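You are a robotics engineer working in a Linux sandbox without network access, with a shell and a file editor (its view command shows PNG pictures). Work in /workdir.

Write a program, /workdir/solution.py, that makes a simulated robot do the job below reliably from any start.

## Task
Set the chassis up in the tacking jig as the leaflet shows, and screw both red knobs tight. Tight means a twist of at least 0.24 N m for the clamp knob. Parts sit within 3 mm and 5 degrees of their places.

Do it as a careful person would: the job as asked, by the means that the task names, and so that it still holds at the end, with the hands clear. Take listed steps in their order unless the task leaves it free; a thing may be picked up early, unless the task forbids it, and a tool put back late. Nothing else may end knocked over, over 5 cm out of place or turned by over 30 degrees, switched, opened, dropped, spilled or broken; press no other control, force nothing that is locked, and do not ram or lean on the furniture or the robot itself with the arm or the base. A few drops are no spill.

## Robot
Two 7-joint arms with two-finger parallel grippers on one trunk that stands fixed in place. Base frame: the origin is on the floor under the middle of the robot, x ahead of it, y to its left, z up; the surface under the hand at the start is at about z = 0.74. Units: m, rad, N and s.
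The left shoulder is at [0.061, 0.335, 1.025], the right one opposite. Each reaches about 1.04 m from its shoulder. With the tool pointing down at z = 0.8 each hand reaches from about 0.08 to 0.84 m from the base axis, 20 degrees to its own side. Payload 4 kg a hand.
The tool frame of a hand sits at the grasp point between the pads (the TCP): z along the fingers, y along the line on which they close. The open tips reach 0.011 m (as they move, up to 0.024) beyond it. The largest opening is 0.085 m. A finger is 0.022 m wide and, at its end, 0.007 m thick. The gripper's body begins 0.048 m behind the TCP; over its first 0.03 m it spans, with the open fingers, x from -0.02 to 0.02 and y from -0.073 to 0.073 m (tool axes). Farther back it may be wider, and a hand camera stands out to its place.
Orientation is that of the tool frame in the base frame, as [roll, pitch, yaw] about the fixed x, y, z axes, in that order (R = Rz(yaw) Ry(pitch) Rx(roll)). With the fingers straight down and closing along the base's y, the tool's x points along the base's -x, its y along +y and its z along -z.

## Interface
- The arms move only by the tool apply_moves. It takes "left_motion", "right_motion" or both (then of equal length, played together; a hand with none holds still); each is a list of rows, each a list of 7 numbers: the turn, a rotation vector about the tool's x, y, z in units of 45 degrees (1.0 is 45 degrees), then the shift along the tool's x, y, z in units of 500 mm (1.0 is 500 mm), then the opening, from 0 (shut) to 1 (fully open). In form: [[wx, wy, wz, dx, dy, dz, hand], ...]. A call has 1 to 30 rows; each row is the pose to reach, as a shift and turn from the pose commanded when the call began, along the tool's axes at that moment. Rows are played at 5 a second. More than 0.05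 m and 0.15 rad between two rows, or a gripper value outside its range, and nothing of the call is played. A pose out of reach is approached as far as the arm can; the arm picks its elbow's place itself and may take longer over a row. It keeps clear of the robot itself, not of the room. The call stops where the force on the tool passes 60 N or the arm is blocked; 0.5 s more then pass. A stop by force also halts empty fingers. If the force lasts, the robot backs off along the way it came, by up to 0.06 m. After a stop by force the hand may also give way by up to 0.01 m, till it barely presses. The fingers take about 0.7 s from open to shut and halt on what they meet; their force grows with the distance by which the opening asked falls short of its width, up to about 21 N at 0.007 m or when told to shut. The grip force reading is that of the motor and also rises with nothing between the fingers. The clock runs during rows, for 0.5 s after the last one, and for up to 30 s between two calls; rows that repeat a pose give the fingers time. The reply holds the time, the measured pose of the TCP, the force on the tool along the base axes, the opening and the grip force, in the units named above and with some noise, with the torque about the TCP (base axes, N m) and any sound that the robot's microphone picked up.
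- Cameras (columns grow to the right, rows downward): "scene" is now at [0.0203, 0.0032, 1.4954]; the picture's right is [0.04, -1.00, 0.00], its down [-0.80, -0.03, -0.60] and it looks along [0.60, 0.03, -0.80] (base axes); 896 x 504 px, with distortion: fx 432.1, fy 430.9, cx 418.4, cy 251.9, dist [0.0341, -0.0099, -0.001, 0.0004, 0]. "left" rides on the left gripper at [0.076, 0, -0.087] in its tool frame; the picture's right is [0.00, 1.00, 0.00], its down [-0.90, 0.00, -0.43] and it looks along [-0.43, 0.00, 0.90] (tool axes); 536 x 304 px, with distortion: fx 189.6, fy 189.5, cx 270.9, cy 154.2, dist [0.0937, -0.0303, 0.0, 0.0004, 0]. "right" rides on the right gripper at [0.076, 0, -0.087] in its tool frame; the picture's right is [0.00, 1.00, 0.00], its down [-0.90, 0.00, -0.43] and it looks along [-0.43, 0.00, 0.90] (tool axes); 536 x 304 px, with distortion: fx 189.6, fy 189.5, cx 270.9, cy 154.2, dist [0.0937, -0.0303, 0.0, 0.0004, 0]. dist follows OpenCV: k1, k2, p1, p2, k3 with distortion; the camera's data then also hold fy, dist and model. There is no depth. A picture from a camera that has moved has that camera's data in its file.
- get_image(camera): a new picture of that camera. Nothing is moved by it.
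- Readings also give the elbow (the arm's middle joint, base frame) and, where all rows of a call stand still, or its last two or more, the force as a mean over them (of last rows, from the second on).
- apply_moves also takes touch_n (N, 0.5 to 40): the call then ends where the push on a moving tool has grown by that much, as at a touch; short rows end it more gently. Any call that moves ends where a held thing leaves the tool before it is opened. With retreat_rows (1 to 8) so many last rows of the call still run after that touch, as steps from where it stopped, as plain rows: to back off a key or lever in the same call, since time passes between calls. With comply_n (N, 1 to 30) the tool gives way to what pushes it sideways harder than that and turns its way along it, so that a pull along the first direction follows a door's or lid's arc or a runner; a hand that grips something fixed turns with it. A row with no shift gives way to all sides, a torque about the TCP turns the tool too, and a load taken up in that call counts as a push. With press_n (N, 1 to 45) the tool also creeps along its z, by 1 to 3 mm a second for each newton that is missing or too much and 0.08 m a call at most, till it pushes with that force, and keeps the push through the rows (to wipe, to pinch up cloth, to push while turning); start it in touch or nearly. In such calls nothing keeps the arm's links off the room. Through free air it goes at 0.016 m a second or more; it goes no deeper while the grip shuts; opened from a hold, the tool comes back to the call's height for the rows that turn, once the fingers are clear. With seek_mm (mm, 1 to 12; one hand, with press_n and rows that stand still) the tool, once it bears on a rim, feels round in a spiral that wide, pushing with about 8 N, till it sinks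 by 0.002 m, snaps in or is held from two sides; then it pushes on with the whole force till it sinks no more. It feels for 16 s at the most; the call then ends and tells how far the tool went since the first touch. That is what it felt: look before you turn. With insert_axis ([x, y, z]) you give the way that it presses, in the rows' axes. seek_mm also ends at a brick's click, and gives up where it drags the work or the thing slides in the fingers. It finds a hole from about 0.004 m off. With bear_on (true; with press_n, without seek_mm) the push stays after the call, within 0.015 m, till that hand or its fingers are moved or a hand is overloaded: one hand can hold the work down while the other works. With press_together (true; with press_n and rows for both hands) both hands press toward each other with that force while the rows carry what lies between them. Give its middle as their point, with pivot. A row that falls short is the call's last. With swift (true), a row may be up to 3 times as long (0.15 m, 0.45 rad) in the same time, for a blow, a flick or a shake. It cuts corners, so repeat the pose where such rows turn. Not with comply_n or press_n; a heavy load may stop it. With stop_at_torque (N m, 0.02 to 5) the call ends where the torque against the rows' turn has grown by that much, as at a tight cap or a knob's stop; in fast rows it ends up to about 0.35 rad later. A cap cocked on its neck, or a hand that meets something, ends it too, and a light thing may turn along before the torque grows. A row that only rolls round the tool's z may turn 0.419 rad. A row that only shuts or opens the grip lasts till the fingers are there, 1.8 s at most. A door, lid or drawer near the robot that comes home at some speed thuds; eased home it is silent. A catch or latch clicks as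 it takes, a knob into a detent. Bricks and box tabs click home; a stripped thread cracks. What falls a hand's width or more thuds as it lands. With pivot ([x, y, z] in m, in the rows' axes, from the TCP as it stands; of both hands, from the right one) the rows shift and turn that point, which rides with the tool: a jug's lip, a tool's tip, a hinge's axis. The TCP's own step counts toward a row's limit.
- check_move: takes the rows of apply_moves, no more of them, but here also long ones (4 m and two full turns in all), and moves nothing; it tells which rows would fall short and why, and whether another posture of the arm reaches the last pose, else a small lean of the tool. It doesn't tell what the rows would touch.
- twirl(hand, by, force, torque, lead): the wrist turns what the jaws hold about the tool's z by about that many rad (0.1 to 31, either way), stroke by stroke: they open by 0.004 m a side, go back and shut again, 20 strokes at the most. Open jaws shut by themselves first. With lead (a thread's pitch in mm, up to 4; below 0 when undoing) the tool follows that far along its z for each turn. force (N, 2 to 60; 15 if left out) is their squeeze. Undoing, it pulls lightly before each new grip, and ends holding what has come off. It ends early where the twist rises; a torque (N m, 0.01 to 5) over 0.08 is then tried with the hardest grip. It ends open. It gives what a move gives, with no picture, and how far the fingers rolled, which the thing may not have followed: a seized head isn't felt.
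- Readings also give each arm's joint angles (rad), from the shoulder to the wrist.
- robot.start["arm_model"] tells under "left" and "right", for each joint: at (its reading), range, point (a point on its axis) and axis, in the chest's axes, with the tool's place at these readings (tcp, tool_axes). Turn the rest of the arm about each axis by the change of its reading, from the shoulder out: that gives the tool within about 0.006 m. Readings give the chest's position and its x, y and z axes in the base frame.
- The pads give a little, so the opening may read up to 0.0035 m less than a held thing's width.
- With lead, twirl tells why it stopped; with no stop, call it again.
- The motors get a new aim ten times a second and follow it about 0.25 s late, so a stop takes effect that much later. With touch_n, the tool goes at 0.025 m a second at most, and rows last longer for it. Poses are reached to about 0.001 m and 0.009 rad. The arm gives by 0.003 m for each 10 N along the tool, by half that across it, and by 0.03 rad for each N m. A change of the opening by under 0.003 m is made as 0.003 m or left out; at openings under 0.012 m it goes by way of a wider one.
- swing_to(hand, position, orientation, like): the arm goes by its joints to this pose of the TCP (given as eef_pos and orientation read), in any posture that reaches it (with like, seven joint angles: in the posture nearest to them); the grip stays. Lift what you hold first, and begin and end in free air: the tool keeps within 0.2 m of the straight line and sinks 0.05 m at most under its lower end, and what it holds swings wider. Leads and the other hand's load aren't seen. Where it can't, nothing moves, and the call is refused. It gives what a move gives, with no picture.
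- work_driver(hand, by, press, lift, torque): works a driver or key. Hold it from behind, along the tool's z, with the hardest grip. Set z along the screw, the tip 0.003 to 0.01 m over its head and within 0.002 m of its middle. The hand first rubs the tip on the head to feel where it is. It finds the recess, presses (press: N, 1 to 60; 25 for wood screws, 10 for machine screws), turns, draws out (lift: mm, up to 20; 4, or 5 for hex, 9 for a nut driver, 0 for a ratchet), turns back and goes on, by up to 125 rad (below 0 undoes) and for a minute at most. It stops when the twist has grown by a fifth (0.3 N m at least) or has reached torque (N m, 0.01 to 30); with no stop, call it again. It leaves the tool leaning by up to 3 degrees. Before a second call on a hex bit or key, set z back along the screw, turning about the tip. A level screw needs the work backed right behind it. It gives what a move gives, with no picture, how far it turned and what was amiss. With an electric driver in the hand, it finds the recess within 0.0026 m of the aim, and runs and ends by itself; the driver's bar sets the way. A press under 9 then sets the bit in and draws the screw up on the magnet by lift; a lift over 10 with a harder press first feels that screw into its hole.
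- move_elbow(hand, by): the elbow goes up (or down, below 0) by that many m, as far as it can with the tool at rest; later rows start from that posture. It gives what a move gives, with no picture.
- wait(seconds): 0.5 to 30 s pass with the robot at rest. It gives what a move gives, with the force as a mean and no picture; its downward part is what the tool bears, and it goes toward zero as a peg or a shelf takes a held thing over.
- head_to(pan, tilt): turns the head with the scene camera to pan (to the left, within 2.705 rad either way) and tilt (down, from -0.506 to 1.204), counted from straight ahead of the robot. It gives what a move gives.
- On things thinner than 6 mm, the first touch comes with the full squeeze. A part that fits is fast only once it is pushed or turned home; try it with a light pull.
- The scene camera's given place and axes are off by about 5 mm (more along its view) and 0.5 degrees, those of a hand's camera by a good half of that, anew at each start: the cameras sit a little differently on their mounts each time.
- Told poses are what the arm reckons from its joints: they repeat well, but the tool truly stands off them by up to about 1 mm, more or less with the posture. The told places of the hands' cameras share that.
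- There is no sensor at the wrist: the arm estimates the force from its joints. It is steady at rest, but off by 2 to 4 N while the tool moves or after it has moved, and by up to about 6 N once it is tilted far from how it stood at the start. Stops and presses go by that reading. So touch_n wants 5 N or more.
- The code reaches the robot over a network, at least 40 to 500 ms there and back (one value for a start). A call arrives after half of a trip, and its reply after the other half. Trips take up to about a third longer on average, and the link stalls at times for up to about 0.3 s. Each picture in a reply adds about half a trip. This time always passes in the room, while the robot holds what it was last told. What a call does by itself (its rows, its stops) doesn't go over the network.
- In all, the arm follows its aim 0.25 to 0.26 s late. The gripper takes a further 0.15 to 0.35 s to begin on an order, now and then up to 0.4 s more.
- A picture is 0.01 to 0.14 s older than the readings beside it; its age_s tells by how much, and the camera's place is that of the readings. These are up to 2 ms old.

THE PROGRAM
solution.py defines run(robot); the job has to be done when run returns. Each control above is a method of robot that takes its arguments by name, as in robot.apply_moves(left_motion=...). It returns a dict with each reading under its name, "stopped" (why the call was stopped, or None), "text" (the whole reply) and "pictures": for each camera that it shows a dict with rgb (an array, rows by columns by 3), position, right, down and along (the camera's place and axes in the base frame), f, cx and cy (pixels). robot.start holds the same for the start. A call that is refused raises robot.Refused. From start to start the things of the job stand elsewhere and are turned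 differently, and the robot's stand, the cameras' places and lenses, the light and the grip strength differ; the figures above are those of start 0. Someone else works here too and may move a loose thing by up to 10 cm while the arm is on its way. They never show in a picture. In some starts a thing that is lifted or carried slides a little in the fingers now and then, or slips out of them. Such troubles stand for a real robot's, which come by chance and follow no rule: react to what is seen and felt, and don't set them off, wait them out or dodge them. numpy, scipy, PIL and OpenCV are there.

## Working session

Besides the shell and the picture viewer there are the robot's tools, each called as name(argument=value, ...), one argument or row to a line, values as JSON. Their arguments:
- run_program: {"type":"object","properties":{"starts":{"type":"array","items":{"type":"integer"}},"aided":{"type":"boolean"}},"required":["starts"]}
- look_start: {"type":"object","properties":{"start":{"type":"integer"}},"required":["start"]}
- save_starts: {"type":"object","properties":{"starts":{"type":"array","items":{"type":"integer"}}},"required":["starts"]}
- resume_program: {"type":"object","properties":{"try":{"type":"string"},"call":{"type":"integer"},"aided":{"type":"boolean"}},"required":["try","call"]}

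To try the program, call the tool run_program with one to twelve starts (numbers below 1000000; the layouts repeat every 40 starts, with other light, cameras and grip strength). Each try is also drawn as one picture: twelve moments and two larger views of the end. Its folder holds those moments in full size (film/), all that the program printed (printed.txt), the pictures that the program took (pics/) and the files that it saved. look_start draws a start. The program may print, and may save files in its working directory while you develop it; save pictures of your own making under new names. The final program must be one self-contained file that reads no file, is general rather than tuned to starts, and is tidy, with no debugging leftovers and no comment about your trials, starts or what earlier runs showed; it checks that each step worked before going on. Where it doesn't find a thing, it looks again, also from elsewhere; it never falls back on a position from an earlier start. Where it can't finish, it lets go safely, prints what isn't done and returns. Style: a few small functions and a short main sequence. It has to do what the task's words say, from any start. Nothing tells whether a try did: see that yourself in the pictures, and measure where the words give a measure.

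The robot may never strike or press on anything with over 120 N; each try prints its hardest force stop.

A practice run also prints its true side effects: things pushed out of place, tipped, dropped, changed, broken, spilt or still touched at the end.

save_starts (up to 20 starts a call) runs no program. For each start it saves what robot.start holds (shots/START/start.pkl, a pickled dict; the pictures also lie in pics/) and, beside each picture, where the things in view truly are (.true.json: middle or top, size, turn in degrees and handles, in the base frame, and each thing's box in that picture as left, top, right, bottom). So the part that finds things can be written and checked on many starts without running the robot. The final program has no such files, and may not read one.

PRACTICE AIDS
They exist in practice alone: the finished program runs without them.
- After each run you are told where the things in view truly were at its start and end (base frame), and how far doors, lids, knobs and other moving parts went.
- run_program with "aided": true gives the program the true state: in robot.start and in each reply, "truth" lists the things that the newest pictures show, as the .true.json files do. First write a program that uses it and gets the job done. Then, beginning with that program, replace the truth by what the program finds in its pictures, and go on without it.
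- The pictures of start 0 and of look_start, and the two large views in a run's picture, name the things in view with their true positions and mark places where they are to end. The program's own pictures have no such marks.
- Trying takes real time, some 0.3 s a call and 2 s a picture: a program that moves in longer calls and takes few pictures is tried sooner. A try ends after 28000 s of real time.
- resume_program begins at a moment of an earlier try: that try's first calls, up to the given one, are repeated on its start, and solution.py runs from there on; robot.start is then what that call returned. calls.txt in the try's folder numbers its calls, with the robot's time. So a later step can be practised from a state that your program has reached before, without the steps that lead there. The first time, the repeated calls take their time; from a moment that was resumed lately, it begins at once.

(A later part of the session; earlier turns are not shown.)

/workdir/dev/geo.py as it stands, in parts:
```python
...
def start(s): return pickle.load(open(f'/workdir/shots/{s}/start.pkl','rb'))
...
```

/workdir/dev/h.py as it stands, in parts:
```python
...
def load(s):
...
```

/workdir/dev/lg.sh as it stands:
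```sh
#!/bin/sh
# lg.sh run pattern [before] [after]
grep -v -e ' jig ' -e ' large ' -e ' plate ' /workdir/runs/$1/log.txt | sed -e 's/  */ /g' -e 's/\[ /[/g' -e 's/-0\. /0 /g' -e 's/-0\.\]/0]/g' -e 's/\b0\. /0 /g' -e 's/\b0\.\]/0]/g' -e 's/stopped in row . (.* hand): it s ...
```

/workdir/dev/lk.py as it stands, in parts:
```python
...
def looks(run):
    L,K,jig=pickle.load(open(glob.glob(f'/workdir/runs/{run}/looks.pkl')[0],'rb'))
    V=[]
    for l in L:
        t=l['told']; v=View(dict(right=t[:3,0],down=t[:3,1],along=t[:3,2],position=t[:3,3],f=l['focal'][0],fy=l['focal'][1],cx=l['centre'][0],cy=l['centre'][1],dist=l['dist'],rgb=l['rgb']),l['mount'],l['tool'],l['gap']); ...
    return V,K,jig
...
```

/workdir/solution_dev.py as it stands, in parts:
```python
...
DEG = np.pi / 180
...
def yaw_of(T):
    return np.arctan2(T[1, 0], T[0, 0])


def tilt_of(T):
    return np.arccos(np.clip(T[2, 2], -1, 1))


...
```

View /workdir/runs/013_start4/film.png

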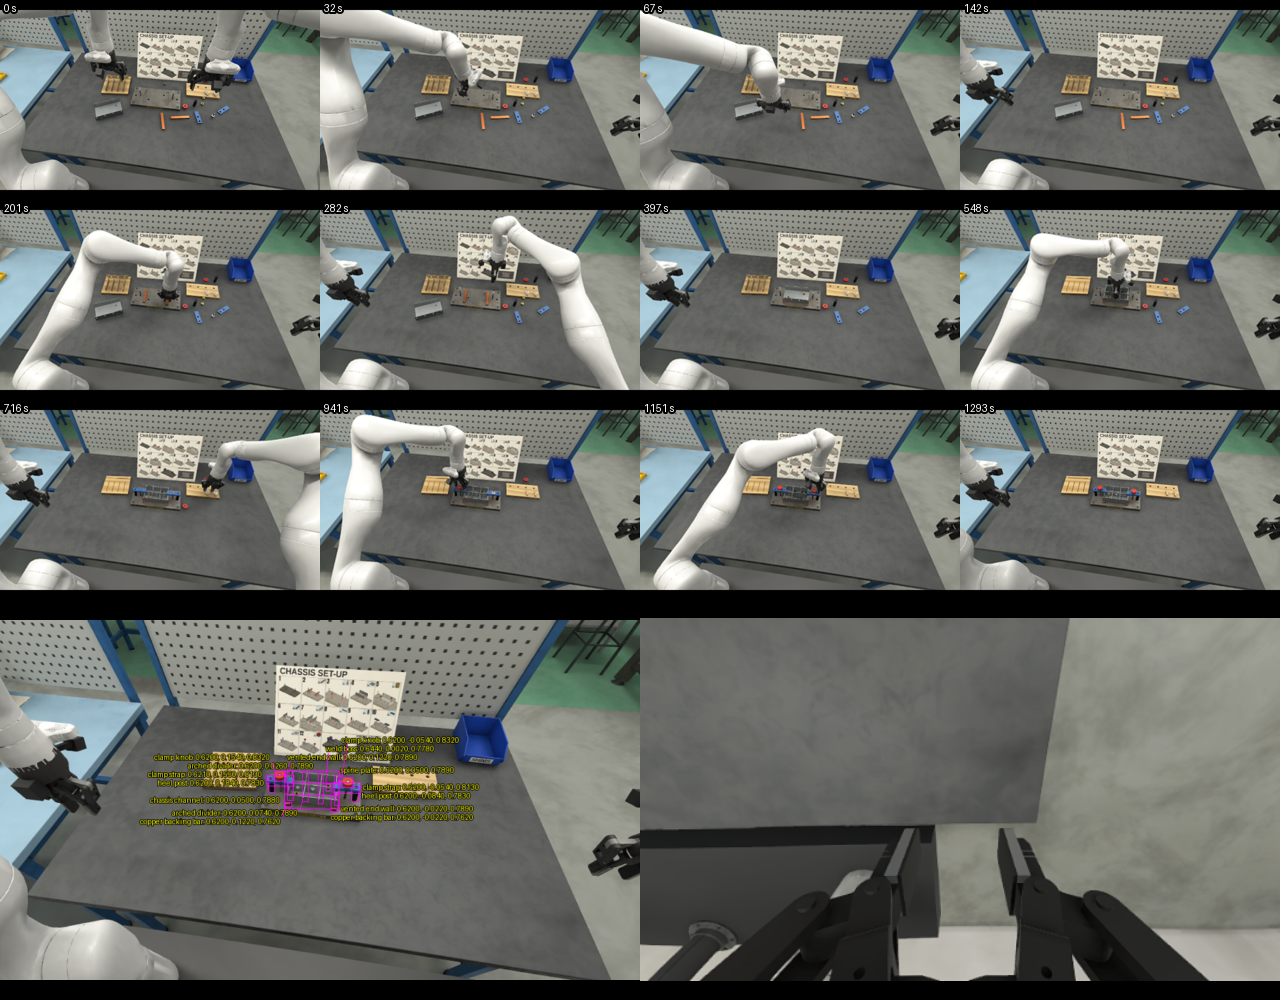

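```bash
cd /workdir/dev; echo == 3; ./lg.sh 013_start3 "TROUBLE" 7 0; echo == 8;  W=200 ./lg.sh 013_start8 "PLAN channel" 0 16; ./lg.sh 013_start8 "TROUBLE no post" 12 0; echo == 0;  ./lg.sh 013_start0 "TROUBLE" 3 0 | head -8
```

```text
== 3
[26] small post 0.73 [0.73 -0.03 0.77] 0; 0.61 [0.77 -0.18 0.77] 0; 0.31 [0.96 -0.45 0.84] 89;
[26] small pin 0.66 [0.41 -0.23 0.76] 0; 0.63 [0.54 -0.42 0.76] 0; 0.37 [0.62 0.16 0.78] 0;
[26] small washer 0.66 [0.67 -0.33 0.77] 0; 0.65 [0.67 -0.27 0.77] 0; 0.43 [0.54 -0.41 0.76] 0;
[28] again bar 0.87 [-0.02 -0.23 0.21] tilt 0 2 TRUE [0.7 -0.3 0.4] t0
[28] PLAN bar left 1.38 lean [-7.5 -7.5] head 17 0 [27.22 0 30.93] swing 0 from [0.45 -0.08 0.75] to [0.62 0.12 0.76] seat 161.4
[28] down [0.48 -0.43 -0.13] None
[28] gap 0.0159 [0.1 0.6 0.3]
[28] TROUBLE the bar slipped out of the fingers
--
[44] small post 0.70 [0.73 -0.03 0.77] 0; 0.60 [0.77 -0.18 0.77] 0;
[44] small pin 0.63 [0.54 -0.42 0.76] 0; 0.62 [0.41 -0.23 0.76] 0; 0.37 [0.62 0.16 0.78] 0;
[44] small washer 0.66 [0.67 -0.33 0.77] 0; 0.65 [0.67 -0.27 0.77] 0; 0.42 [0.54 -0.41 0.76] 0;
[46] again bar 0.88 [0.07 -0.04 0.42] tilt 0 2 TRUE [0.8 0.2 0.9] t0
[46] PLAN bar left 1.38 lean [-7.5 -7.5] head 22 0 [27.22 0 30.93] swing 0 from [0.45 -0.08 0.75] to [0.62 0.12 0.76] seat 266.7
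[46] down [-0.27 -0.12 -0.18] None
[46] gap 0.0 [0.9 0.6 0.6]
[46] TROUBLE the fingers did not get hold of the bar
== 8
[61] PLAN channel left 0.16 lean [0 0] head 58 -90 [0 -49. 39.52] swing 0 from [0.49 0.26 0.76] to [0.67 0.05 0.77] seat 366.6
[61] down [0.49 -0.03 -0.7 ] None
[61] gap 0.0021 [0.4 2.1 2.2]
[62] hold 0.77 [-1.48 1.31 -0.97][-1.5 -0.1 -0.3] | 0.69 [-1.45 2.62 -1.15][-0.1 -0.1 -0.4] 0.0021 TRUE [1.6 -1.3 -2.7] t1
[63] hold 0.71 [0.59 0.67 -0.42][-0.8 0.2 0.1] | 0.68 [0.26 2.07 0.55][0.5 1.5 0 ] 0.0021 TRUE [2.2 -1.2 -3. ] t1
[63] lower [-0.66 0.49 3.72] [-0.2 -0.08 0 ] [-0.2 1.4 -3.4] True
[63] seek [-0.13 2.15 4.39] [-3.1 -1.5 -2.1] SANK
[64] hold 0.76 [0.13 -0.07 -0.69][-0.1 -0.1 0 ] | 0.74 [0.13 -0.02 -0.81][-0.2 -0.1 0 ] 0.0021 TRUE [2.4 -0.4 -3.7] t1
[65] hold 0.74 [-0.05 0.32 0.45][-0.8 0 0.1] | 0.72 [-0.03 0.16 0.9 ][-0.3 -0.1 0 ] 0.0021 TRUE [2.7 -1.4 -3.5] t1
[65] lower [-0.55 0.12 4.46] [-0.07 0.12 -0.23] [-1.1 0 -1.8] True
[65] seek [-3.15 0.63 6. ] [-0.2 -0.3 -1.8] SANK
[66] hold 0.97 [-0.16 -0.88 1.66][1.4 -0.2 -0.1] | 0.75 [-0.36 -0.39 -1.08][0 -0.1 0 ] 0.0021 TRUE [1.9 -1.1 -0.8] t2
[67] hold 0.74 [0.89 0.33 -0.96][-0.1 0 0 ] | 0.61 [0.53 1.95 -0.57][0.4 1.3 0 ] 0.0021 TRUE [2. -1.1 -3. ] t1
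[67] lower [-0.07 0.7 2.84] [-0.07 0.38 0.02] [-2.6 0.6 -2.3] True
[67] seek [-2.61 1.22 3.85] [1.3 -1. 0.4] SANK
[68] hold 0.89 [-0.8 -1.09 1.28][2.1 -0.6 -0.2] | 0.98 [-0.97 -2.36 1.16][0 -0.5 -0.1] 0.0021 TRUE [-0.2 1.2 -1.2] t1
[68] lower [-1.23 -0.15 0.37] [0.44 0.62 0.03] [-0.3 0.4 -2. ] True
--
[86] PLAN channel left 0.16 lean [0 0] head 57 -90 [0 -49. 39.52] swing 0 from [0.49 0.26 0.76] to [0.67 0.05 0.77] seat 526.6
[86] down [-0.3 -1.21 -0.06] None
[86] gap 0.0021 [-0.8 1.2 1.1]
[87] hold 0.69 [0.16 0.89 -1.1 ][-1.2 0.4 0.3] | 0.75 [1. 2.11 -0.78][0.6 -1. 0.2] 0.0021 TRUE [1.4 -0.6 -2.9] t1
[88] hold 0.66 [-0.92 0.87 -0.62][-0.8 -0.4 -0.3] | 0.79 [-0.77 2.16 0.87][0.9 -0.4 -0.3] 0.0021 TRUE [1.7 -1.4 -3. ] t0
[88] lower [-0.53 0.11 3.62] [-0.05 0.35 0.06] [-2.5 0.3 -2.8] True
[88] seek [-2.31 2.8 5.46] [2.2 -6.9 3.3] None left joints allow a turn about the tool's z of: [2.618, -4.712] / the left tool went since the first touch: [-0.0036, 0.003, -0.0001]
[88] drive left [0.62 0.06 0.83] [0.62 0.05 0.84] [0.192, 0.979, -0.606, 1.157, 0.581, 1.119, 0.766] None _wrist_torque: [-0.01, 0.23, 0.1]
right_finger_gap: 0.0851
right_grasp_force: 0.1
right_joint angles: [-1.269, 0.169, -0.742, 1.881, 0.119, 1.136, 0.489]
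right_elbow: [0.0729, -0.3951, 1.4402]
left joints allow a turn about the tool's z of: [2.443, -4.712]
chest position: [0.0001, -0.0002, 1.0247]
chest axes: [[1.0, 0.0, -0.0001], [0.0, 1.0, 0.0], [0.0001, 0.0, 1.0]]
head pan, tilt: [0.007, 0.916]
[89] hold 0.8 [0.01 -0.98 2.16][2.1 -0.3 -0.1] | 0.87 [-0.12 -2.34 2.22][0.2 -0.1 0 ] 0.0021 TRUE [0.2 1.8 -1.3] t1
--
[113] PLAN channel left 0.16 lean [0 0] head 57 -90 [0 -49. 39.52] swing 0 from [0.49 0.26 0.76] to [0.67 0.05 0.77] seat 688.3
[113] down [-0.24 0.26 -0.83] None
[113] gap 0.0021 [-0.2 0.3 0.8]
[114] hold 0.57 [-0.12 0.74 -0.12][1.5 -1.2 -0.8] | 0.7 [-0.39 1.35 0.44][-0.5 -0.1 -0.6] 0.0021 TRUE [1.2 -0.8 -2.5] t1
[115] hold 0.66 [-0.12 0.86 -0.7 ][-2.7 1.2 0.2] | 0.9 [0.12 1.8 1.57][-0.1 1.1 0.2] 0.0021 TRUE [1.5 -0.9 -2.1] t2
[115] lower [0.71 -0.11 0.24] [0.15 -0.57 -0.08] [-4.5 1.1 1.2] False
[117] SEAT channel 0.89 [-0.39 0.49 1.12][0 0.4 0.2] TRUE [1.1 0.3 0.1] t0
[119] again boss 0.79 [-0.94 0.72 0.64] tilt 0 2 TRUE [1.3 0.4 -0.1] t0
[119] PLAN boss left 0.8 lean [15. 15.] head 0 0 [1.62 0 29.31] swing 0 from [0.76 0.05 0.75] to [0.65 0.1 0.77] seat 724.1
[119] down [0.48 0.48 -0.2 ] None
[119] gap 0.0156 [-1.4 -1.3 1.8]
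[120] hold 0.72 [0.19 -0.01 0 ][0 0 0] | 0.79 [-0.22 -0.17 0.56][-0.1 2.8 -0.1] 0.0156 TRUE [0.8 0.8 0 ] t0
[121] hold 0.56 [-0.1 0.33 0 ][0 0 0] | 0.56 [-0.38 0.33 0.32][-0.1 -0.5 0 ] 0.0156 TRUE [1.9 0.2 -0.4] t0
[121] lower [0.35 -0.11 -2.81] [-0.17 -0.15 -0.01] [-1.8 0 1.2] False
[123] SEAT boss 0.8 [-0.84 0.28 0.19][1.2 -0.6 0 ] TRUE [0.3 -0.6 0.1] t0
[125] again boss 0.8 [-0.29 0.6 1.21] tilt 0 2 TRUE [0 1. 0.2] t0
[125] PLAN boss right 0.18 lean [4. 4.] head 45 15 [-1.22 -1.22 27.09] swing 0 from [0.47 -0.01 0.75] to [0.69 0 0.77] seat 761.0
[163] down [-0.29 0.6 -0.29] None
[163] gap 0.0177 [-0.4 -0.3 1.3]
[164] hold 1.0 [0.19 -0.49 0 ][0 0 -0.1] | 0.96 [-0.28 -0.52 0.76][-0.2 0.3 -0.2] 0.0177 TRUE [0.4 0.6 0.7] t0
[164] lower [-0.27 0.93 -0.22] [0.28 0.15 -0.07] [-1.9 -2.4 4.6] False
[166] again post 0.82 [-1.95 1.57 0.09] tilt 0 2 TRUE [1.9 -0.6 0.9] t0
[166] PLAN post left 0.12 lean [0 0] head -45 -90 [0 0 59.59] swing 0 from [0.46 -0.02 0.77] to [0.67 0.18 0.75] seat 1031.8
[166] down [0.15 0.23 0.42] None
[166] gap 0.0179 [-1. -1.2 0.4]
[167] hold 0.67 [0.31 1.17 0 ][0 0 0] | 0.79 [0.81 1.14 -0.71][0.5 -1.4 0 ] 0.0179 TRUE [1.5 -0.5 0.3] t0
[168] hold 0.57 [0.06 0.53 0 ][0 0 0] | 0.64 [-0.9 0.46 1.41][0 3.8 0 ] 0.0179 TRUE [1.5 -0.9 0.6] t0
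[168] lower [-0.26 0.34 -0.06] [0.19 0.12 -0.32] [-2.9 0 3.8] False
[170] SEAT post 0.84 [-0.13 0.3 1.66][-0.7 -0.7 0 ] TRUE [0.6 0.3 1.1] t0
[170] TROUBLE no post was found
== 0
[36] draw [-2.65 0.16 -0.66] [3.2 -0.8 1.1] False
[38] SEAT bar 0.9 [0.46 -1.05 0.64][-3.8 0.9 0.3] TRUE [-0.8 -0.6 -0.1] t0
[40] again bar 0.91 [-0.48 -0.52 -0.22] tilt 4 2 TRUE [-0.3 -0.1 -0.1] t0
[40] TROUBLE a part is out of reach or has too little room around it
--
[56] small pin 0.71 [0.6 -0.29 0.76] 0; 0.71 [0.53 -0.38 0.76] 0; 0.34 [0.62 -0.06 0.78] 0;
[56] small washer 0.70 [0.66 -0.31 0.77] 0; 0.68 [0.67 -0.26 0.77] 0; 0.45 [0.6 -0.29 0.76] 0;
[58] again bar 0.92 [-0.39 0.15 -0.71] tilt 4 2 TRUE [-0.6 -0.2 0.7] t0
```

```bash
cd /workdir/dev; python - <<'E'
from lk import *
np.set_printoptions(precision=2)
V,K,j=looks('013_start2')
for i,v in enumerate(V[:54]):
    if v.info['side']=='right': r=v.info['reply']; print(i+1,v.tool[:3,3],round(yaw_of(v.tool)/DEG),round(tilt_of(v.tool)/DEG-180),np.array(r['right_joint angles']),np.array(r['right_elbow']))
import pickle
s=pickle.load(open('/workdir/shots/2/start.pkl','rb')); print(s['arm_model']['right']['range'], s['right_joint angles'], s['left_joint angles'])
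E
```

```text
6 [ 0.63 -0.02  0.92] -94 -15 [ 0.64  0.72  0.27  1.25 -0.23  0.93 -2.  ] [ 0.29 -0.17  1.34]
7 [0.59 0.02 0.91] -53 -28 [ 0.99  0.74  0.37  1.38  0.24  0.8  -1.76] [ 0.22 -0.09  1.33]
8 [ 0.62 -0.03  0.92] 9 -20 [ 0.37  0.65 -0.2   1.43  0.19  0.72 -0.45] [ 0.3  -0.24  1.36]
9 [ 0.66 -0.06  0.92] 59 -18 [ 0.07  0.93 -0.57  0.97  0.18  1.18  0.59] [ 0.39 -0.31  1.28]
10 [ 0.62 -0.03  0.92] 115 -20 [ 0.14  0.73 -0.64  1.42  0.61  0.81  1.08] [ 0.34 -0.3   1.34]
19 [ 0.45 -0.18  0.93] 0 -12 [-0.02  0.33 -0.56  1.97  0.4   0.75 -0.78] [ 0.19 -0.34  1.42]
20 [ 0.58 -0.18  0.93] 0 -18 [ 0.01  0.52 -0.49  1.68  0.53  0.76 -0.75] [ 0.27 -0.34  1.39]
21 [ 0.7  -0.18  0.93] 0 -25 [ 0.03  0.69 -0.44  1.41  0.62  0.74 -0.71] [ 0.33 -0.33  1.35]
22 [ 0.81 -0.18  0.93] 0 -38 [ 0.11  0.82 -0.29  1.25  0.74  0.54 -0.78] [ 0.36 -0.3   1.31]
23 [ 0.81 -0.42  0.93] 0 -38 [-0.45  0.84 -0.55  1.3   0.65  0.47 -0.3 ] [ 0.34 -0.47  1.31]
24 [ 0.7  -0.42  0.93] 0 -25 [-0.55  0.72 -0.65  1.46  0.58  0.69 -0.25] [ 0.29 -0.48  1.34]
25 [ 0.58 -0.42  0.93] 0 -18 [-0.7   0.55 -0.73  1.74  0.51  0.71 -0.24] [ 0.22 -0.47  1.39]
26 [ 0.45 -0.42  0.93] 0 -12 [-0.95  0.35 -0.87  2.02  0.37  0.71 -0.12] [ 0.14 -0.45  1.42]
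27 [ 0.74 -0.23  0.87] 13 -30 [-0.19  0.82 -0.53  1.5   0.76  0.45 -0.48] [ 0.36 -0.39  1.31]
28 [ 0.77 -0.17  0.87] 13 -30 [-0.04  0.89 -0.5   1.32  0.74  0.55 -0.52] [ 0.38 -0.35  1.29]
31 [ 0.8  -0.09  0.82] 61 -23 [ 0.01  1.3  -0.85  0.59  0.58  1.12  0.68] [ 0.46 -0.33  1.14]
32 [ 0.78 -0.02  0.82] 61 -23 [ 0.09  1.28 -0.84  0.67  0.61  1.05  0.55] [ 0.46 -0.3   1.15]
33 [ 0.38 -0.07  0.79] -45 -23 [ 1.1   0.67  0.19  1.97  0.48  0.63 -2.14] [ 0.18 -0.1   1.35]
52 [ 0.75 -0.48  0.85] -15 -8 [ 2.62 -1.13  2.29  0.85  0.83  1.28 -0.37] [ 0.4  -0.5   1.21]
53 [ 0.8  -0.44  0.84] -15 -8 [ 2.82 -1.29  2.28  0.46  0.85  1.42 -0.29] [ 0.45 -0.44  1.15]
54 [ 0.81 -0.44  0.8 ] -15 -8 [ 2.82 -1.45  1.72  0.36  1.42  1.51 -0.3 ] [ 0.46 -0.45  1.08]
[[-3.05433, 3.05433], [-2.19911, 2.19911], [-3.05433, 3.05433], [0.03491, 2.53073], [-3.05433, 3.05433], [-2.04204, 2.04204], [-3.05433, 3.05433]] [-0.351, 0.524, -1.004, 1.391, 0.438, 1.461, 2.505] [-0.11, 0.525, -0.733, 1.356, 0.347, 1.389, 2.525]
```

```bash
cd /workdir; ls; ls dev runs; wc -l dev/p*.py solution.py; cat dev/build.sh
```

```text
dev
pics
runs
shots
solution.py
solution_dev.py
start0
v
dev:
arm1.py
build.sh
cal0.pkl
core0.py
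dbg.py
ed.py
fitlib.py
geo.py
h.py
jigs.pkl
lg.sh
lk.py
m1.py
m2.py
p0_head.py
p1_shapes.py
p2_vision.py
p3_arm.py
p4_find.py
p5_plan.py
p6_move.py
p7_survey.py
p8_work.py
p9_debug.py
show.py
t1.py
t2.py
t3.py
t4.py
t4b.py
t5.py
t6.py
t7.py
t8.py
x_survey.py

runs:
003_start0
004_start0
005_start0
006_start0
007_start0
008_start8
009_start5
010_start5
011_start0
011_start10
011_start15
011_start18
011_start22
011_start24
011_start25
011_start26
011_start38
011_start39
011_start7
011_start9
012_start1
012_start2
012_start3
012_start4
013_start0
013_start1
013_start2
013_start3
013_start4
013_start8
    74 dev/p0_head.py
   160 dev/p1_shapes.py
   219 dev/p2_vision.py
    88 dev/p3_arm.py
   137 dev/p4_find.py
   164 dev/p5_plan.py
    86 dev/p6_move.py
   121 dev/p7_survey.py
   324 dev/p8_work.py
    28 dev/p9_debug.py
  1401 solution.py
  2802 total
#!/bin/sh
# build.sh: debug build; build.sh final: strips the #DBG lines
cd /workdir/dev
if [ "$1" = final ]; then cat p[0-8]_*.py | grep -v '#DBG' > ../solution.py; else cat p[0-9]_*.py > ../solution.py; fi
python -c "import ast;ast.parse(open('../solution.py').read())" && wc -l ../solution.py
```

```bash
cd /workdir/dev; cat p0_head.py p1_shapes.py p2_vision.py
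```

```text
import collections
import functools

import cv2
import numpy as np
from scipy.spatial.transform import Rotation

X, Y, Z = np.eye(3)
DEG = np.pi / 180
MM = 0.001


class Trouble(Exception):
    """A step did not work out; the caller may look again and repeat it."""


# ---------------------------------------------------------------- poses

def turn(vector):
    return cv2.Rodrigues(np.asarray(vector, float))[0]


def turn_of(R):
    return Rotation.from_matrix(R).as_rotvec()


def pose(at=(0, 0, 0), R=np.eye(3)):
    T = np.eye(4)
    T[:3, :3], T[:3, 3] = R, at
    return T


def flat(x, y, z, yaw=0.0):
    return pose((x, y, z), turn(yaw * Z))


def inverse(T):
    return pose(-T[:3, :3].T @ T[:3, 3], T[:3, :3].T)


def apply(T, points):
    return np.asarray(points) @ T[:3, :3].T + T[:3, 3]


def shifted(T, by):
    return pose(T[:3, 3] + by, T[:3, :3])


def yaw_of(T):
    return np.arctan2(T[1, 0], T[0, 0])


def tilt_of(T):
    return np.arccos(np.clip(T[2, 2], -1, 1))


def unit(v):
    return v / (np.linalg.norm(v, axis=-1, keepdims=True) + 1e-12)


def wrap(angle):
    return (angle + np.pi) % (2 * np.pi) - np.pi


def tool_axes(heading, lean=(0, 0, 0)):
    """Fingers down with the camera on the side of `heading`, then leaned by a level turn."""
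    return turn(lean) @ turn(heading * Z) @ np.diag([1.0, -1.0, -1.0])


def heading_and_lean(R):
    axis = np.cross(-Z, R[:, 2])
    lean = unit(axis) * np.arctan2(np.linalg.norm(axis), -R[2, 2])
    return yaw_of(turn(-lean) @ R), lean


# ---------------------------------------------------------------- shapes, drawn in mm
# An edge is a row: point, tangent, outward direction, contrast (+1 lighter inside, -1 darker, 0 either).

def line(a, b, out, contrast=0, step=5):
    a, b = np.array(a) * MM, np.array(b) * MM
    n = int(max(np.linalg.norm(b - a) / (step * MM), 2))
    along = (np.arange(n)[:, None] + 0.5) / n
    return np.c_[a + (b - a) * along, np.tile([*unit(b - a), *out, contrast], (n, 1))]


def ring(x, y, z, radius, contrast=0, n=20):
    angle = np.arange(n)[:, None] * 2 * np.pi / n
    out = np.cos(angle) * X + np.sin(angle) * Y
    return np.c_[([x, y, z] + radius * out) * MM, np.cross(Z, out), out, np.full(n, contrast)]


def frame(x, y, z, hx, hy, contrast=0, step=5):
    return np.vstack([line((x - hx, y + s * hy, z), (x + hx, y + s * hy, z), s * Y, contrast, step) for s in (-1, 1)] +
                     [line((x + s * hx, y - hy, z), (x + s * hx, y + hy, z), s * X, contrast, step) for s in (-1, 1)])


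def carried(T, edges):
    R = T[:3, :3].T
    return np.c_[apply(T, edges[:, :3]), edges[:, 3:6] @ R, edges[:, 6:9] @ R, edges[:, 9]]


def box(hx, hy, z0, z1, x=0, y=0):
    return (x, y, (z0 + z1) / 2, hx, hy, abs(z1 - z0) / 2, False)


def rod(radius, z0, z1, x=0, y=0):
    return (x, y, (z0 + z1) / 2, radius, radius, (z1 - z0) / 2, True)


class Shape:
    """Boxes and upright rods, with the edges by which a camera knows them."""

    def __init__(self, solids, marks=(), outlined=False, spacing=4):
        self.solids = [(np.array(s[:3]) * MM, np.array(s[3:6]) * MM, s[6]) for s in solids]
        self.marks = np.vstack([np.zeros((0, 10)), *marks])
        self.outlined = outlined
        self.skins = [self.skin(*solid, spacing * MM) for solid in self.solids]
        self.cloud = np.vstack(self.skins)
        self.height = self.cloud[:, 2].max()
        self.middle = Z * self.height / 2
        self.radius = np.linalg.norm(self.cloud[:, :2], axis=1).max()

    @staticmethod
    def skin(middle, half, is_rod, spacing):
        axes = [np.linspace(-1, 1, int(np.ceil(2 * h / spacing)) + 1) for h in half]
        grid = np.stack(np.meshgrid(*axes), -1).reshape(-1, 3)
        grid = grid[abs(grid).max(1) == 1]
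        if is_rod:
            grid[:, :2] = unit(grid[:, :2]) * abs(grid[:, :2]).max(1, keepdims=True)
        return middle + grid * half

    def blocks(self, points, eye, margin=-0.15 * MM):
        """Which of the sight lines from the points to the eye pass through the shape."""
        way = eye - points
        way[abs(way) < 1e-9] = 1e-9
        hit = np.zeros(len(points), bool)
        for middle, half, is_rod in self.solids:
            p, half = points - middle, half + margin
            t = np.sort([(-half - p) / way, (half - p) / way], axis=0)
            enter, leave = np.maximum(t[0].max(1), 0), np.minimum(t[1].min(1), 1)
            if is_rod:
                a, b = (way[:, :2] ** 2).sum(1), (way[:, :2] * p[:, :2]).sum(1)
                root = np.sqrt(np.maximum(b * b - a * ((p[:, :2] ** 2).sum(1) - half[0] ** 2), 0))
                enter, leave = np.maximum(enter, (-b - root) / a), np.minimum(leave, (root - b) / a)
            hit |= enter < leave
        return hit

    def outline(self, eye):
        """The edges along which the shape stands against its background."""
        edges = []
        for middle, half, is_rod in self.solids:
            (x, y, z), (hx, hy, hz) = middle / MM, half / MM
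            if is_rod:
                edges += [ring(x, y, z + s * hz, hx, n=int(8 + 1.6 * hx)) for s in (-1, 1)]
                to_eye = (eye - middle) * (1, 1, 0)
                angle = np.arccos(min(half[0] / np.linalg.norm(to_eye), 1))
                for out in (turn(s * angle * Z) @ unit(to_eye) for s in (-1, 1)):
                    edges.append(line((x, y, z - hz) + hx * out, (x, y, z + hz) + hx * out, out, step=2))
            else:
                edges += [frame(x, y, z + s * hz, hx, hy, step=3) for s in (-1, 1)]
                edges += [line((x + s * hx, y + t * hy, z - hz), (x + s * hx, y + t * hy, z + hz), X, step=3)
                          for s in (-1, 1) for t in (-1, 1)]
        edges = np.vstack(edges)
        across = unit(np.cross(edges[:, 3:6], edges[:, :3] - eye))
        behind = edges[:, :3] + 0.1 * unit(edges[:, :3] - eye)
        left, right = (self.blocks(behind + s * 0.8 * MM * across, eye, 0) for s in (1, -1))
        edges[:, 6:9] = np.where(left[:, None], -across, across)
        return edges[left != right]

    def edges(self, eye):
        edges = np.vstack([self.outline(eye), self.marks]) if self.outlined else self.marks
        return edges[~self.blocks(edges[:, :3], eye)]


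def tip_length(gap):
    """How far the finger tips reach beyond the TCP at this opening."""
    return np.sqrt(0.057 ** 2 - (gap / 2 - 0.0055) ** 2) - 0.0323


@functools.cache
def gripper(gap_mm):
    """The pads and the rest of a hand, in the tool frame."""
    tip, inner = tip_length(gap_mm * MM) / MM, gap_mm / 2
    pads, rest = [], [box(20, 42, -100, -48), rod(40, -330, -100), box(10, 18, -118, -82, x=-45),
                      box(18, 15, -116, -83, x=82), box(25, 46, -165, -140, x=58)]
    for s in (-1, 1):
        pads += [box(11, 3.5, tip - 38, tip, y=s * (inner + 3.5)), box(8, 3, tip - 38, tip - 7, y=s * (inner + 9.5))]
        rest.append(box(14, 9, tip - 44, tip - 38, y=s * (inner + 10)))
        for k in range(5):
            near, far = max(inner + 1 - k * inner / 4, 1), min(inner + 39 + 10 * k, 64 + 0.14 * gap_mm)
            rest.append(box(14 + min(4 * k, 6), (far - near) / 2, tip - 56 - 12 * k, tip - 44 - 12 * k, y=s * (far + near) / 2))
    return Shape(pads, spacing=5), Shape(rest, spacing=10)


def plate(tabs, body, notch):
    top = [line((s * notch, y, 38), (s * tabs, y, 38), y * Y, step=4) for s in (-1, 1) for y in (-1, 1)]
    ends = [line((x, -0.6, 38), (x, 0.6, 38), np.sign(x) * X) for x in (-tabs, tabs)]
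    return Shape([box(tabs, 1, 19, 38), box(body, 1, 0, 19)], top + ends)


def channel_marks():
    marks = [ring(s * 48, s * 24, 2, 4.5) for s in (-1, 1)]
    marks += [line((s * 80, -46, 2), (s * 80, 46, 2), s * X) for s in (-1, 1)]
    for y, out in ((-50, -Y), (-48, Y), (48, -Y), (50, Y)):
        marks += [line((x - 20, y, 40), (x + 20, y, 40), out) for x in (-48, 0, 48)]
    return marks


SHAPES = {
    'jig': Shape([box(155, 75, -20, 0)] + [rod(4, 0, 80, x=s * 104) for s in (-1, 1)] +
                 [rod(7.5, 0, 5, s * 141, t * 61) for s in (-1, 1) for t in (-1, 1)],
                 [frame(0, 0, 0, 154.7, 74.7, step=8)] +
                 [ring(s * x, s * y, 0, 5.5, -1, 16) for s in (-1, 1) for x, y in ((134, 0), (48, 24))], spacing=5),
    'rack': Shape([box(84, 92, 0, 16)], [frame(0, 0, 16, 84, 92, 1, 8)]),
    'block': Shape([box(105, 55, 0, 18)] + [box(5, 20, 18, 26, x, -25) for x in (26, 78)],
                   [frame(0, 0, 18, 105, 55, 1, 8)] + [ring(x, 28, 18, 5.5, -1, 12) for x in (-78, -26, 26, 78)]),
    'leaflet': Shape([box(212, 96, 0, 6, y=95)] + [box(212, 6, 20 * k, 20 * k + 24, y=6 + 11.5 * k) for k in range(13)],
                     [line((-210, 0, 4), (210, 0, 4), -Y, step=12)] +
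                     [line((s * 210, 0, 4), (s * 210, 190, 4), s * X) for s in (-1, 1)], spacing=500),
    'bin': Shape([box(68, 102, 0, 90)], [line((s * 63, -40, 85), (s * 63, 95, 85), s * X) for s in (-1, 1)] +
                 [line((-63, 95, 85), (63, 95, 85), Y, step=3)], spacing=500),
    'channel': Shape([box(80, 50, 0, 2)] + [box(80, 1, 0, 40, y=y) for y in (-49, 49)], channel_marks()),
    'wall': plate(54, 47.5, 3),
    'divider': plate(54, 47.5, 3),
    'spine': plate(78, 70.5, 0),
    'bar': Shape([box(55, 8, 0, 12)], [frame(0, 0, 12, 55, 8, step=3)], outlined=True),
    'strap': Shape([box(41, 12.5, 0, 10)], [frame(0, 0, 10, 41, 12.5, step=4)] + [ring(x, 0, 10, 5, -1) for x in (-1, 29)],
                   outlined=True),
    'pin': Shape([rod(5, 0, 12), rod(8, 12, 20), rod(4, 20, 40), rod(2.6, 40, 44)], [ring(0, 0, 20, 8)], outlined=True),
    'boss': Shape([rod(8, 0, 16)], [ring(0, 0, z, r, c) for z in (0, 16) for r, c in ((8, 0), (4.4, -1))], outlined=True),
    'post': Shape([rod(5, 0, 12), rod(9, 12, 60), rod(3.7, 60, 68)], outlined=True),
    'washer': Shape([rod(11.5, 0, 4)], [ring(0, 0, 4, 11.3), ring(0, 0, 4, 4.7)], outlined=True),
    'knob': Shape([rod(8.5, 0, 8), rod(16, 8, 20)], [ring(0, 0, 20, 16), ring(0, 0, 20, 4, -1)], outlined=True),
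}

# ---------------------------------------------------------------- pictures

def sample(image, uv):
    uv = uv.astype(np.float32)
    flat_uv = uv.reshape(-1, uv.shape[-2], 2)
    values = cv2.remap(image, flat_uv, None, cv2.INTER_LINEAR, borderMode=cv2.BORDER_CONSTANT)
    return values.reshape(uv.shape[:-1] + image.shape[2:])


def ramp(value, low, high):
    return np.clip((value - low) / (high - low), 0, 1).astype(np.float32)


class View:
    """One picture with its camera. `mount` is the camera's shift and turn from its told place."""

    def __init__(self, picture, mount=np.zeros(6), tool=None, gap=0.085):
        u, _, vt = np.linalg.svd(np.array([picture['right'], picture['down'], picture['along']]).T)
        self.told, self.mount, self.tool, self.gap = pose(picture['position'], u @ vt), mount, tool, gap
        self.focal = np.array([picture['f'], picture.get('fy', picture['f'])])
        self.centre = np.array([picture['cx'], picture['cy']])
        self.dist = np.array(picture.get('dist', np.zeros(5)), float)
        self.rgb = picture['rgb'].astype(np.float32)
        self.size = np.array(self.rgb.shape[1::-1])

    @property
    def camera(self):
        return self.told @ pose(self.mount[:3], turn(self.mount[3:]))

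    @property
    def eye(self):
        return self.camera[:3, 3]

    def project(self, points):
        q = apply(inverse(self.camera), points)
        x, y = np.moveaxis(q[..., :2] / np.maximum(q[..., 2:], 1e-3), -1, 0)
        r = np.minimum(x * x + y * y, 3.0)
        k1, k2, p1, p2, k3 = self.dist
        gain = 1 + r * (k1 + r * (k2 + r * k3))
        uv = [x * gain + 2 * p1 * x * y + p2 * (r + 2 * x * x), y * gain + p1 * (r + 2 * y * y) + 2 * p2 * x * y]
        return np.stack(uv, -1) * self.focal + self.centre

    def rays(self, uv):
        lens = np.c_[np.diag([*self.focal, 0])[:, :2], [*self.centre, 1]]
        xy = cv2.undistortPoints(np.reshape(uv, (-1, 1, 2)).astype(float), lens, self.dist).reshape(-1, 2)
        return np.c_[xy, np.ones(len(xy))] @ self.camera[:3, :3].T

    def on_level(self, uv, z):
        rays = self.rays(uv)
        return self.eye + rays * ((z - self.eye[2]) / np.minimum(rays[:, 2:], -1e-3))

    def behind_hand(self, points, margin):
        if self.tool is None:
            return np.zeros(len(points), bool)
        pads, rest = gripper(round(self.gap / MM))
        points, eye = apply(inverse(self.tool), points), apply(inverse(self.tool), self.eye)
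        eye = eye + 0.03 * unit(points - eye)
        return pads.blocks(points, eye, margin) | rest.blocks(points, eye, margin)

    def clear(self):
        """1 where the picture is not covered by the camera's own hand, else 0."""
        uv = np.stack(np.meshgrid(*(np.arange(1.5, n, 4) for n in self.size)), -1)
        covered = self.behind_hand(self.eye + self.rays(uv), 2 * MM).reshape(uv.shape[:2])
        return cv2.erode(cv2.resize(1 - covered.astype(np.float32), self.size), np.ones((5, 5))).round()

    def shows(self, points):
        return sample(self.clear, self.project(np.reshape(points, (-1, 3)))) > 0.99

    def logs(self):
        """Log colours, counted from the grey of the bench."""
        logs = np.log(self.rgb + 8)
        pixels = logs[::4, ::4][self.clear[::4, ::4] > 0]
        pixels = pixels[np.ptp(pixels, axis=1) <= max(np.percentile(np.ptp(pixels, axis=1), 20), 0.2)]
        return logs - np.median(pixels[pixels.mean(1) <= np.percentile(pixels.mean(1), 70)], axis=0)

    def directions(self):
        """Edge directions as doubled angles, of length 1 where the edge is distinct."""
        gy, gx = np.gradient(cv2.GaussianBlur(np.log(self.rgb + 25), (0, 0), 0.5), axis=(0, 1))
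        doubled = np.dstack([(gx * gx - gy * gy).mean(2), 2 * (gx * gy).mean(2)])
        return doubled / ((gx * gx + gy * gy).mean(2, keepdims=True) + 0.035 ** 2)

    def colours(self):
        """How much each pixel looks like each material, from 0 to 1."""
        light, warm, yellow = self.logs.mean(2), self.logs[..., 0] - self.logs[..., 1], self.logs[..., 1] - self.logs[..., 2]
        around = cv2.medianBlur(np.clip(128 + 60 * light, 0, 255).astype(np.uint8), 5) / np.float32(60)
        speckle = cv2.GaussianBlur(abs(light + 128 / 60 - around), (0, 0), 2)
        return {'blue': ramp(-warm - yellow, 0.25, 0.5),
                'red': ramp(warm - 1.5 * abs(yellow), 0.12, 0.3),
                'copper': ramp(warm - 0.35 * yellow, 0.06, 0.2) * ramp(yellow, 0.15, 0.27),
                'brass': ramp(yellow - warm, 0.28, 0.42),
                'black': ramp(-light, 0.5, 0.9) * ramp(-abs(warm + yellow), -0.7, -0.4),
                'steel': ramp(speckle, 0.01, 0.05) * ramp(-abs(warm + yellow), -0.4, -0.2) * ramp(light, -1.0, -0.6)}


# ---------------------------------------------------------------- fitting edges

def find_edges(view, edges, reach):
    """Looks across each edge for the nearest strong step; gives normals, the steps' offsets and weights."""
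    uv = view.project(edges[:, :3])
    along = unit(view.project(edges[:, :3] + 1e-4 * edges[:, 3:6]) - uv)
    normal = along[:, ::-1] * (1, -1)
    outward = view.project(edges[:, :3] + 1e-4 * edges[:, 6:9]) - uv
    normal[(outward * normal).sum(1) < 0] *= -1
    s = np.arange(-reach - 1, reach + 1.01, 0.5)
    spots = uv[:, None] + s[:, None] * normal[:, None]
    profile = sum(sample(view.rgb, spots + k * along[:, None]) for k in (-0.8, 0, 0.8)) / 3
    drop = profile[:, :-2] - profile[:, 2:]
    step = np.where(edges[:, 9:] == 0, np.sqrt((drop ** 2).mean(2)), drop.mean(2) * edges[:, 9:])
    before, here, after = step[:, :-2], step[:, 1:-1], step[:, 2:]
    merit = np.sqrt(np.maximum(here, 0)) * (here >= before) * (here > after) * np.exp(-0.5 * (s[2:-2] / reach) ** 2)
    best = np.arange(len(uv)), merit.argmax(1)
    bend = np.minimum(before[best] - 2 * here[best] + after[best], -1e-6)
    offset = s[2:-2][best[1]] + np.clip(0.25 * (before[best] - after[best]) / bend, -0.5, 0.5)
    weight = np.clip((here[best] - 2.5) / 8, 0, 1) * (merit[best] > 0)
    return normal, (uv * normal).sum(1) + offset, weight


def fit(views, edges_of, points_of, start, spread, reaches):
    """Bends parameters until modelled edges lie on the pictures' edges.

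    edges_of(x, view) gives the visible edges, points_of(x, view, points) carries them to the base frame.
    Returns the parameters and the share of edges that were found in their place.
    """
    x, share = np.array(start, float), 0.0
    for reach in reaches:
        rows = []
        for view in views:
            edges = edges_of(x, view)
            if len(edges) < 4:
                continue
            normal, target, weight = find_edges(view, carried(points_of(x, view), edges), reach)
            miss = [(view.project(apply(points_of(x + dx, view), edges[:, :3])) * normal).sum(1) - target
                    for dx in (*np.diag(spread) * 1e-3, 0)]
            swell = 0.4 * (edges[:, 9] >= 0)  # blur makes an outline look a little too wide or too narrow
            rows.append(np.c_[(np.array(miss[:-1]) - miss[-1]).T * 1e3, swell, miss[-1], weight])
        if not rows:
            return x, 0.0
        rows = np.vstack(rows)
        J, miss, weight, step = rows[:, :-2], rows[:, -2], rows[:, -1], np.zeros(len(x) + 1)
        for scale in np.geomspace(0.6 * reach, max(0.15 * reach, 0.45), 6):
            w = weight / (1 + ((miss + J @ step) / scale) ** 2) ** 2 / 0.5 ** 2
            step = -np.linalg.solve(J.T @ (J * w[:, None]) + np.eye(len(step)), J.T @ (w * miss) + [*(x - start) / spread, 0])
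        x = x + step[:-1] * spread
        share = np.mean((weight > 0.1) & (abs(miss + J @ step) < 0.8))
    return x, share


def visible_edges(kind, T, view, others=()):
    """The edges of a thing at T, in its own frame, that neither the hand nor other things hide."""
    edges = SHAPES[kind].edges(apply(inverse(T), view.eye))
    points = apply(T, edges[:, :3])
    uv = view.project(points)
    seen = ((uv > 6) & (uv < view.size - 6)).all(1) & ~view.behind_hand(points, 1.5 * MM)
    for other in others:
        back = inverse(other.T)
        seen &= ~SHAPES[other.kind].blocks(apply(back, points), apply(back, view.eye))
    return edges[seen]


def fit_pose(kind, T, views, spread, reaches=(5, 3, 2, 2), others=(), axes=np.eye(3)):
    """Refines T by a shift and a turn in `axes`; spread gives their likely sizes in mm and degrees."""
    middle = apply(T, SHAPES[kind].middle)

    def placed(x, view=None):
        return pose(middle + axes @ x[:3], turn(axes @ x[3:])) @ pose(-middle) @ T

    spread = np.maximum(spread, 1e-3) * np.repeat([MM, DEG], 3)
    x, share = fit(views, lambda x, view: visible_edges(kind, placed(x), view, others), placed, np.zeros(6), spread, reaches)
    return placed(x), share


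# ---------------------------------------------------------------- searching the bench

CELL = 3 * MM
BENCH = np.stack(np.meshgrid(np.arange(0.2, 1.2, CELL), np.arange(-0.75, 0.7, CELL), indexing='ij'), -1)


def level(z):
    return np.dstack([BENCH, np.full(BENCH.shape[:2], z)])


def edge_map(views, z):
    """Edge directions on the level z (as doubled angles), averaged over the views."""
    total, count = 0, 0.3
    for view in views:
        uv = view.project(level(z))
        gray = cv2.GaussianBlur(np.log(sample(view.rgb, uv).mean(2) + 15), (0, 0), 0.7)
        valid = cv2.erode(sample(view.clear, uv), np.ones((5, 5))) > 0.99
        weight = valid * np.minimum(view.focal[0] * CELL / np.linalg.norm(level(z) - view.eye, axis=2) / 1.5, 1) ** 2
        gx, gy = np.gradient(gray)
        total = total + weight * (gx + 1j * gy) ** 2 / (gx * gx + gy * gy + 0.025 ** 2)
        count = count + weight
    return cv2.GaussianBlur(np.dstack([total.real / count, total.imag / count]).astype(np.float32), (0, 0), 0.8)


def search_bench(edges, views, z, yaws, allowed=1):
    """The best allowed place on the bench for level edges whose frame lies at height z, with its score."""
    heights = edges[:, 2].round(4)
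    maps = {h: edge_map(views, z + h) for h in np.unique(heights)}
    half = int(np.linalg.norm(edges[:, :2], axis=1).max() / CELL) + 2
    best = (-1, None)
    for yaw in yaws:
        turned, score = carried(flat(0, 0, 0, yaw * DEG), edges), 0
        for h, directions in maps.items():
            chosen = turned[heights == h]
            doubled = (chosen[:, 6] + 1j * chosen[:, 7]) ** 2
            kernel = np.zeros((2 * half + 1, 2 * half + 1, 2), np.float32)
            np.add.at(kernel, tuple((chosen[:, :2] / CELL + half).round().astype(int).T), np.c_[doubled.real, doubled.imag])
            score = score + sum(cv2.filter2D(directions[..., k], -1, kernel[..., k], borderType=cv2.BORDER_CONSTANT) for k in (0, 1))
        score = score * allowed / len(edges)
        cell = np.unravel_index(score.argmax(), score.shape)
        best = max(best, (score[cell], flat(*BENCH[cell], z, yaw * DEG)), key=lambda found: found[0])
    return best
```

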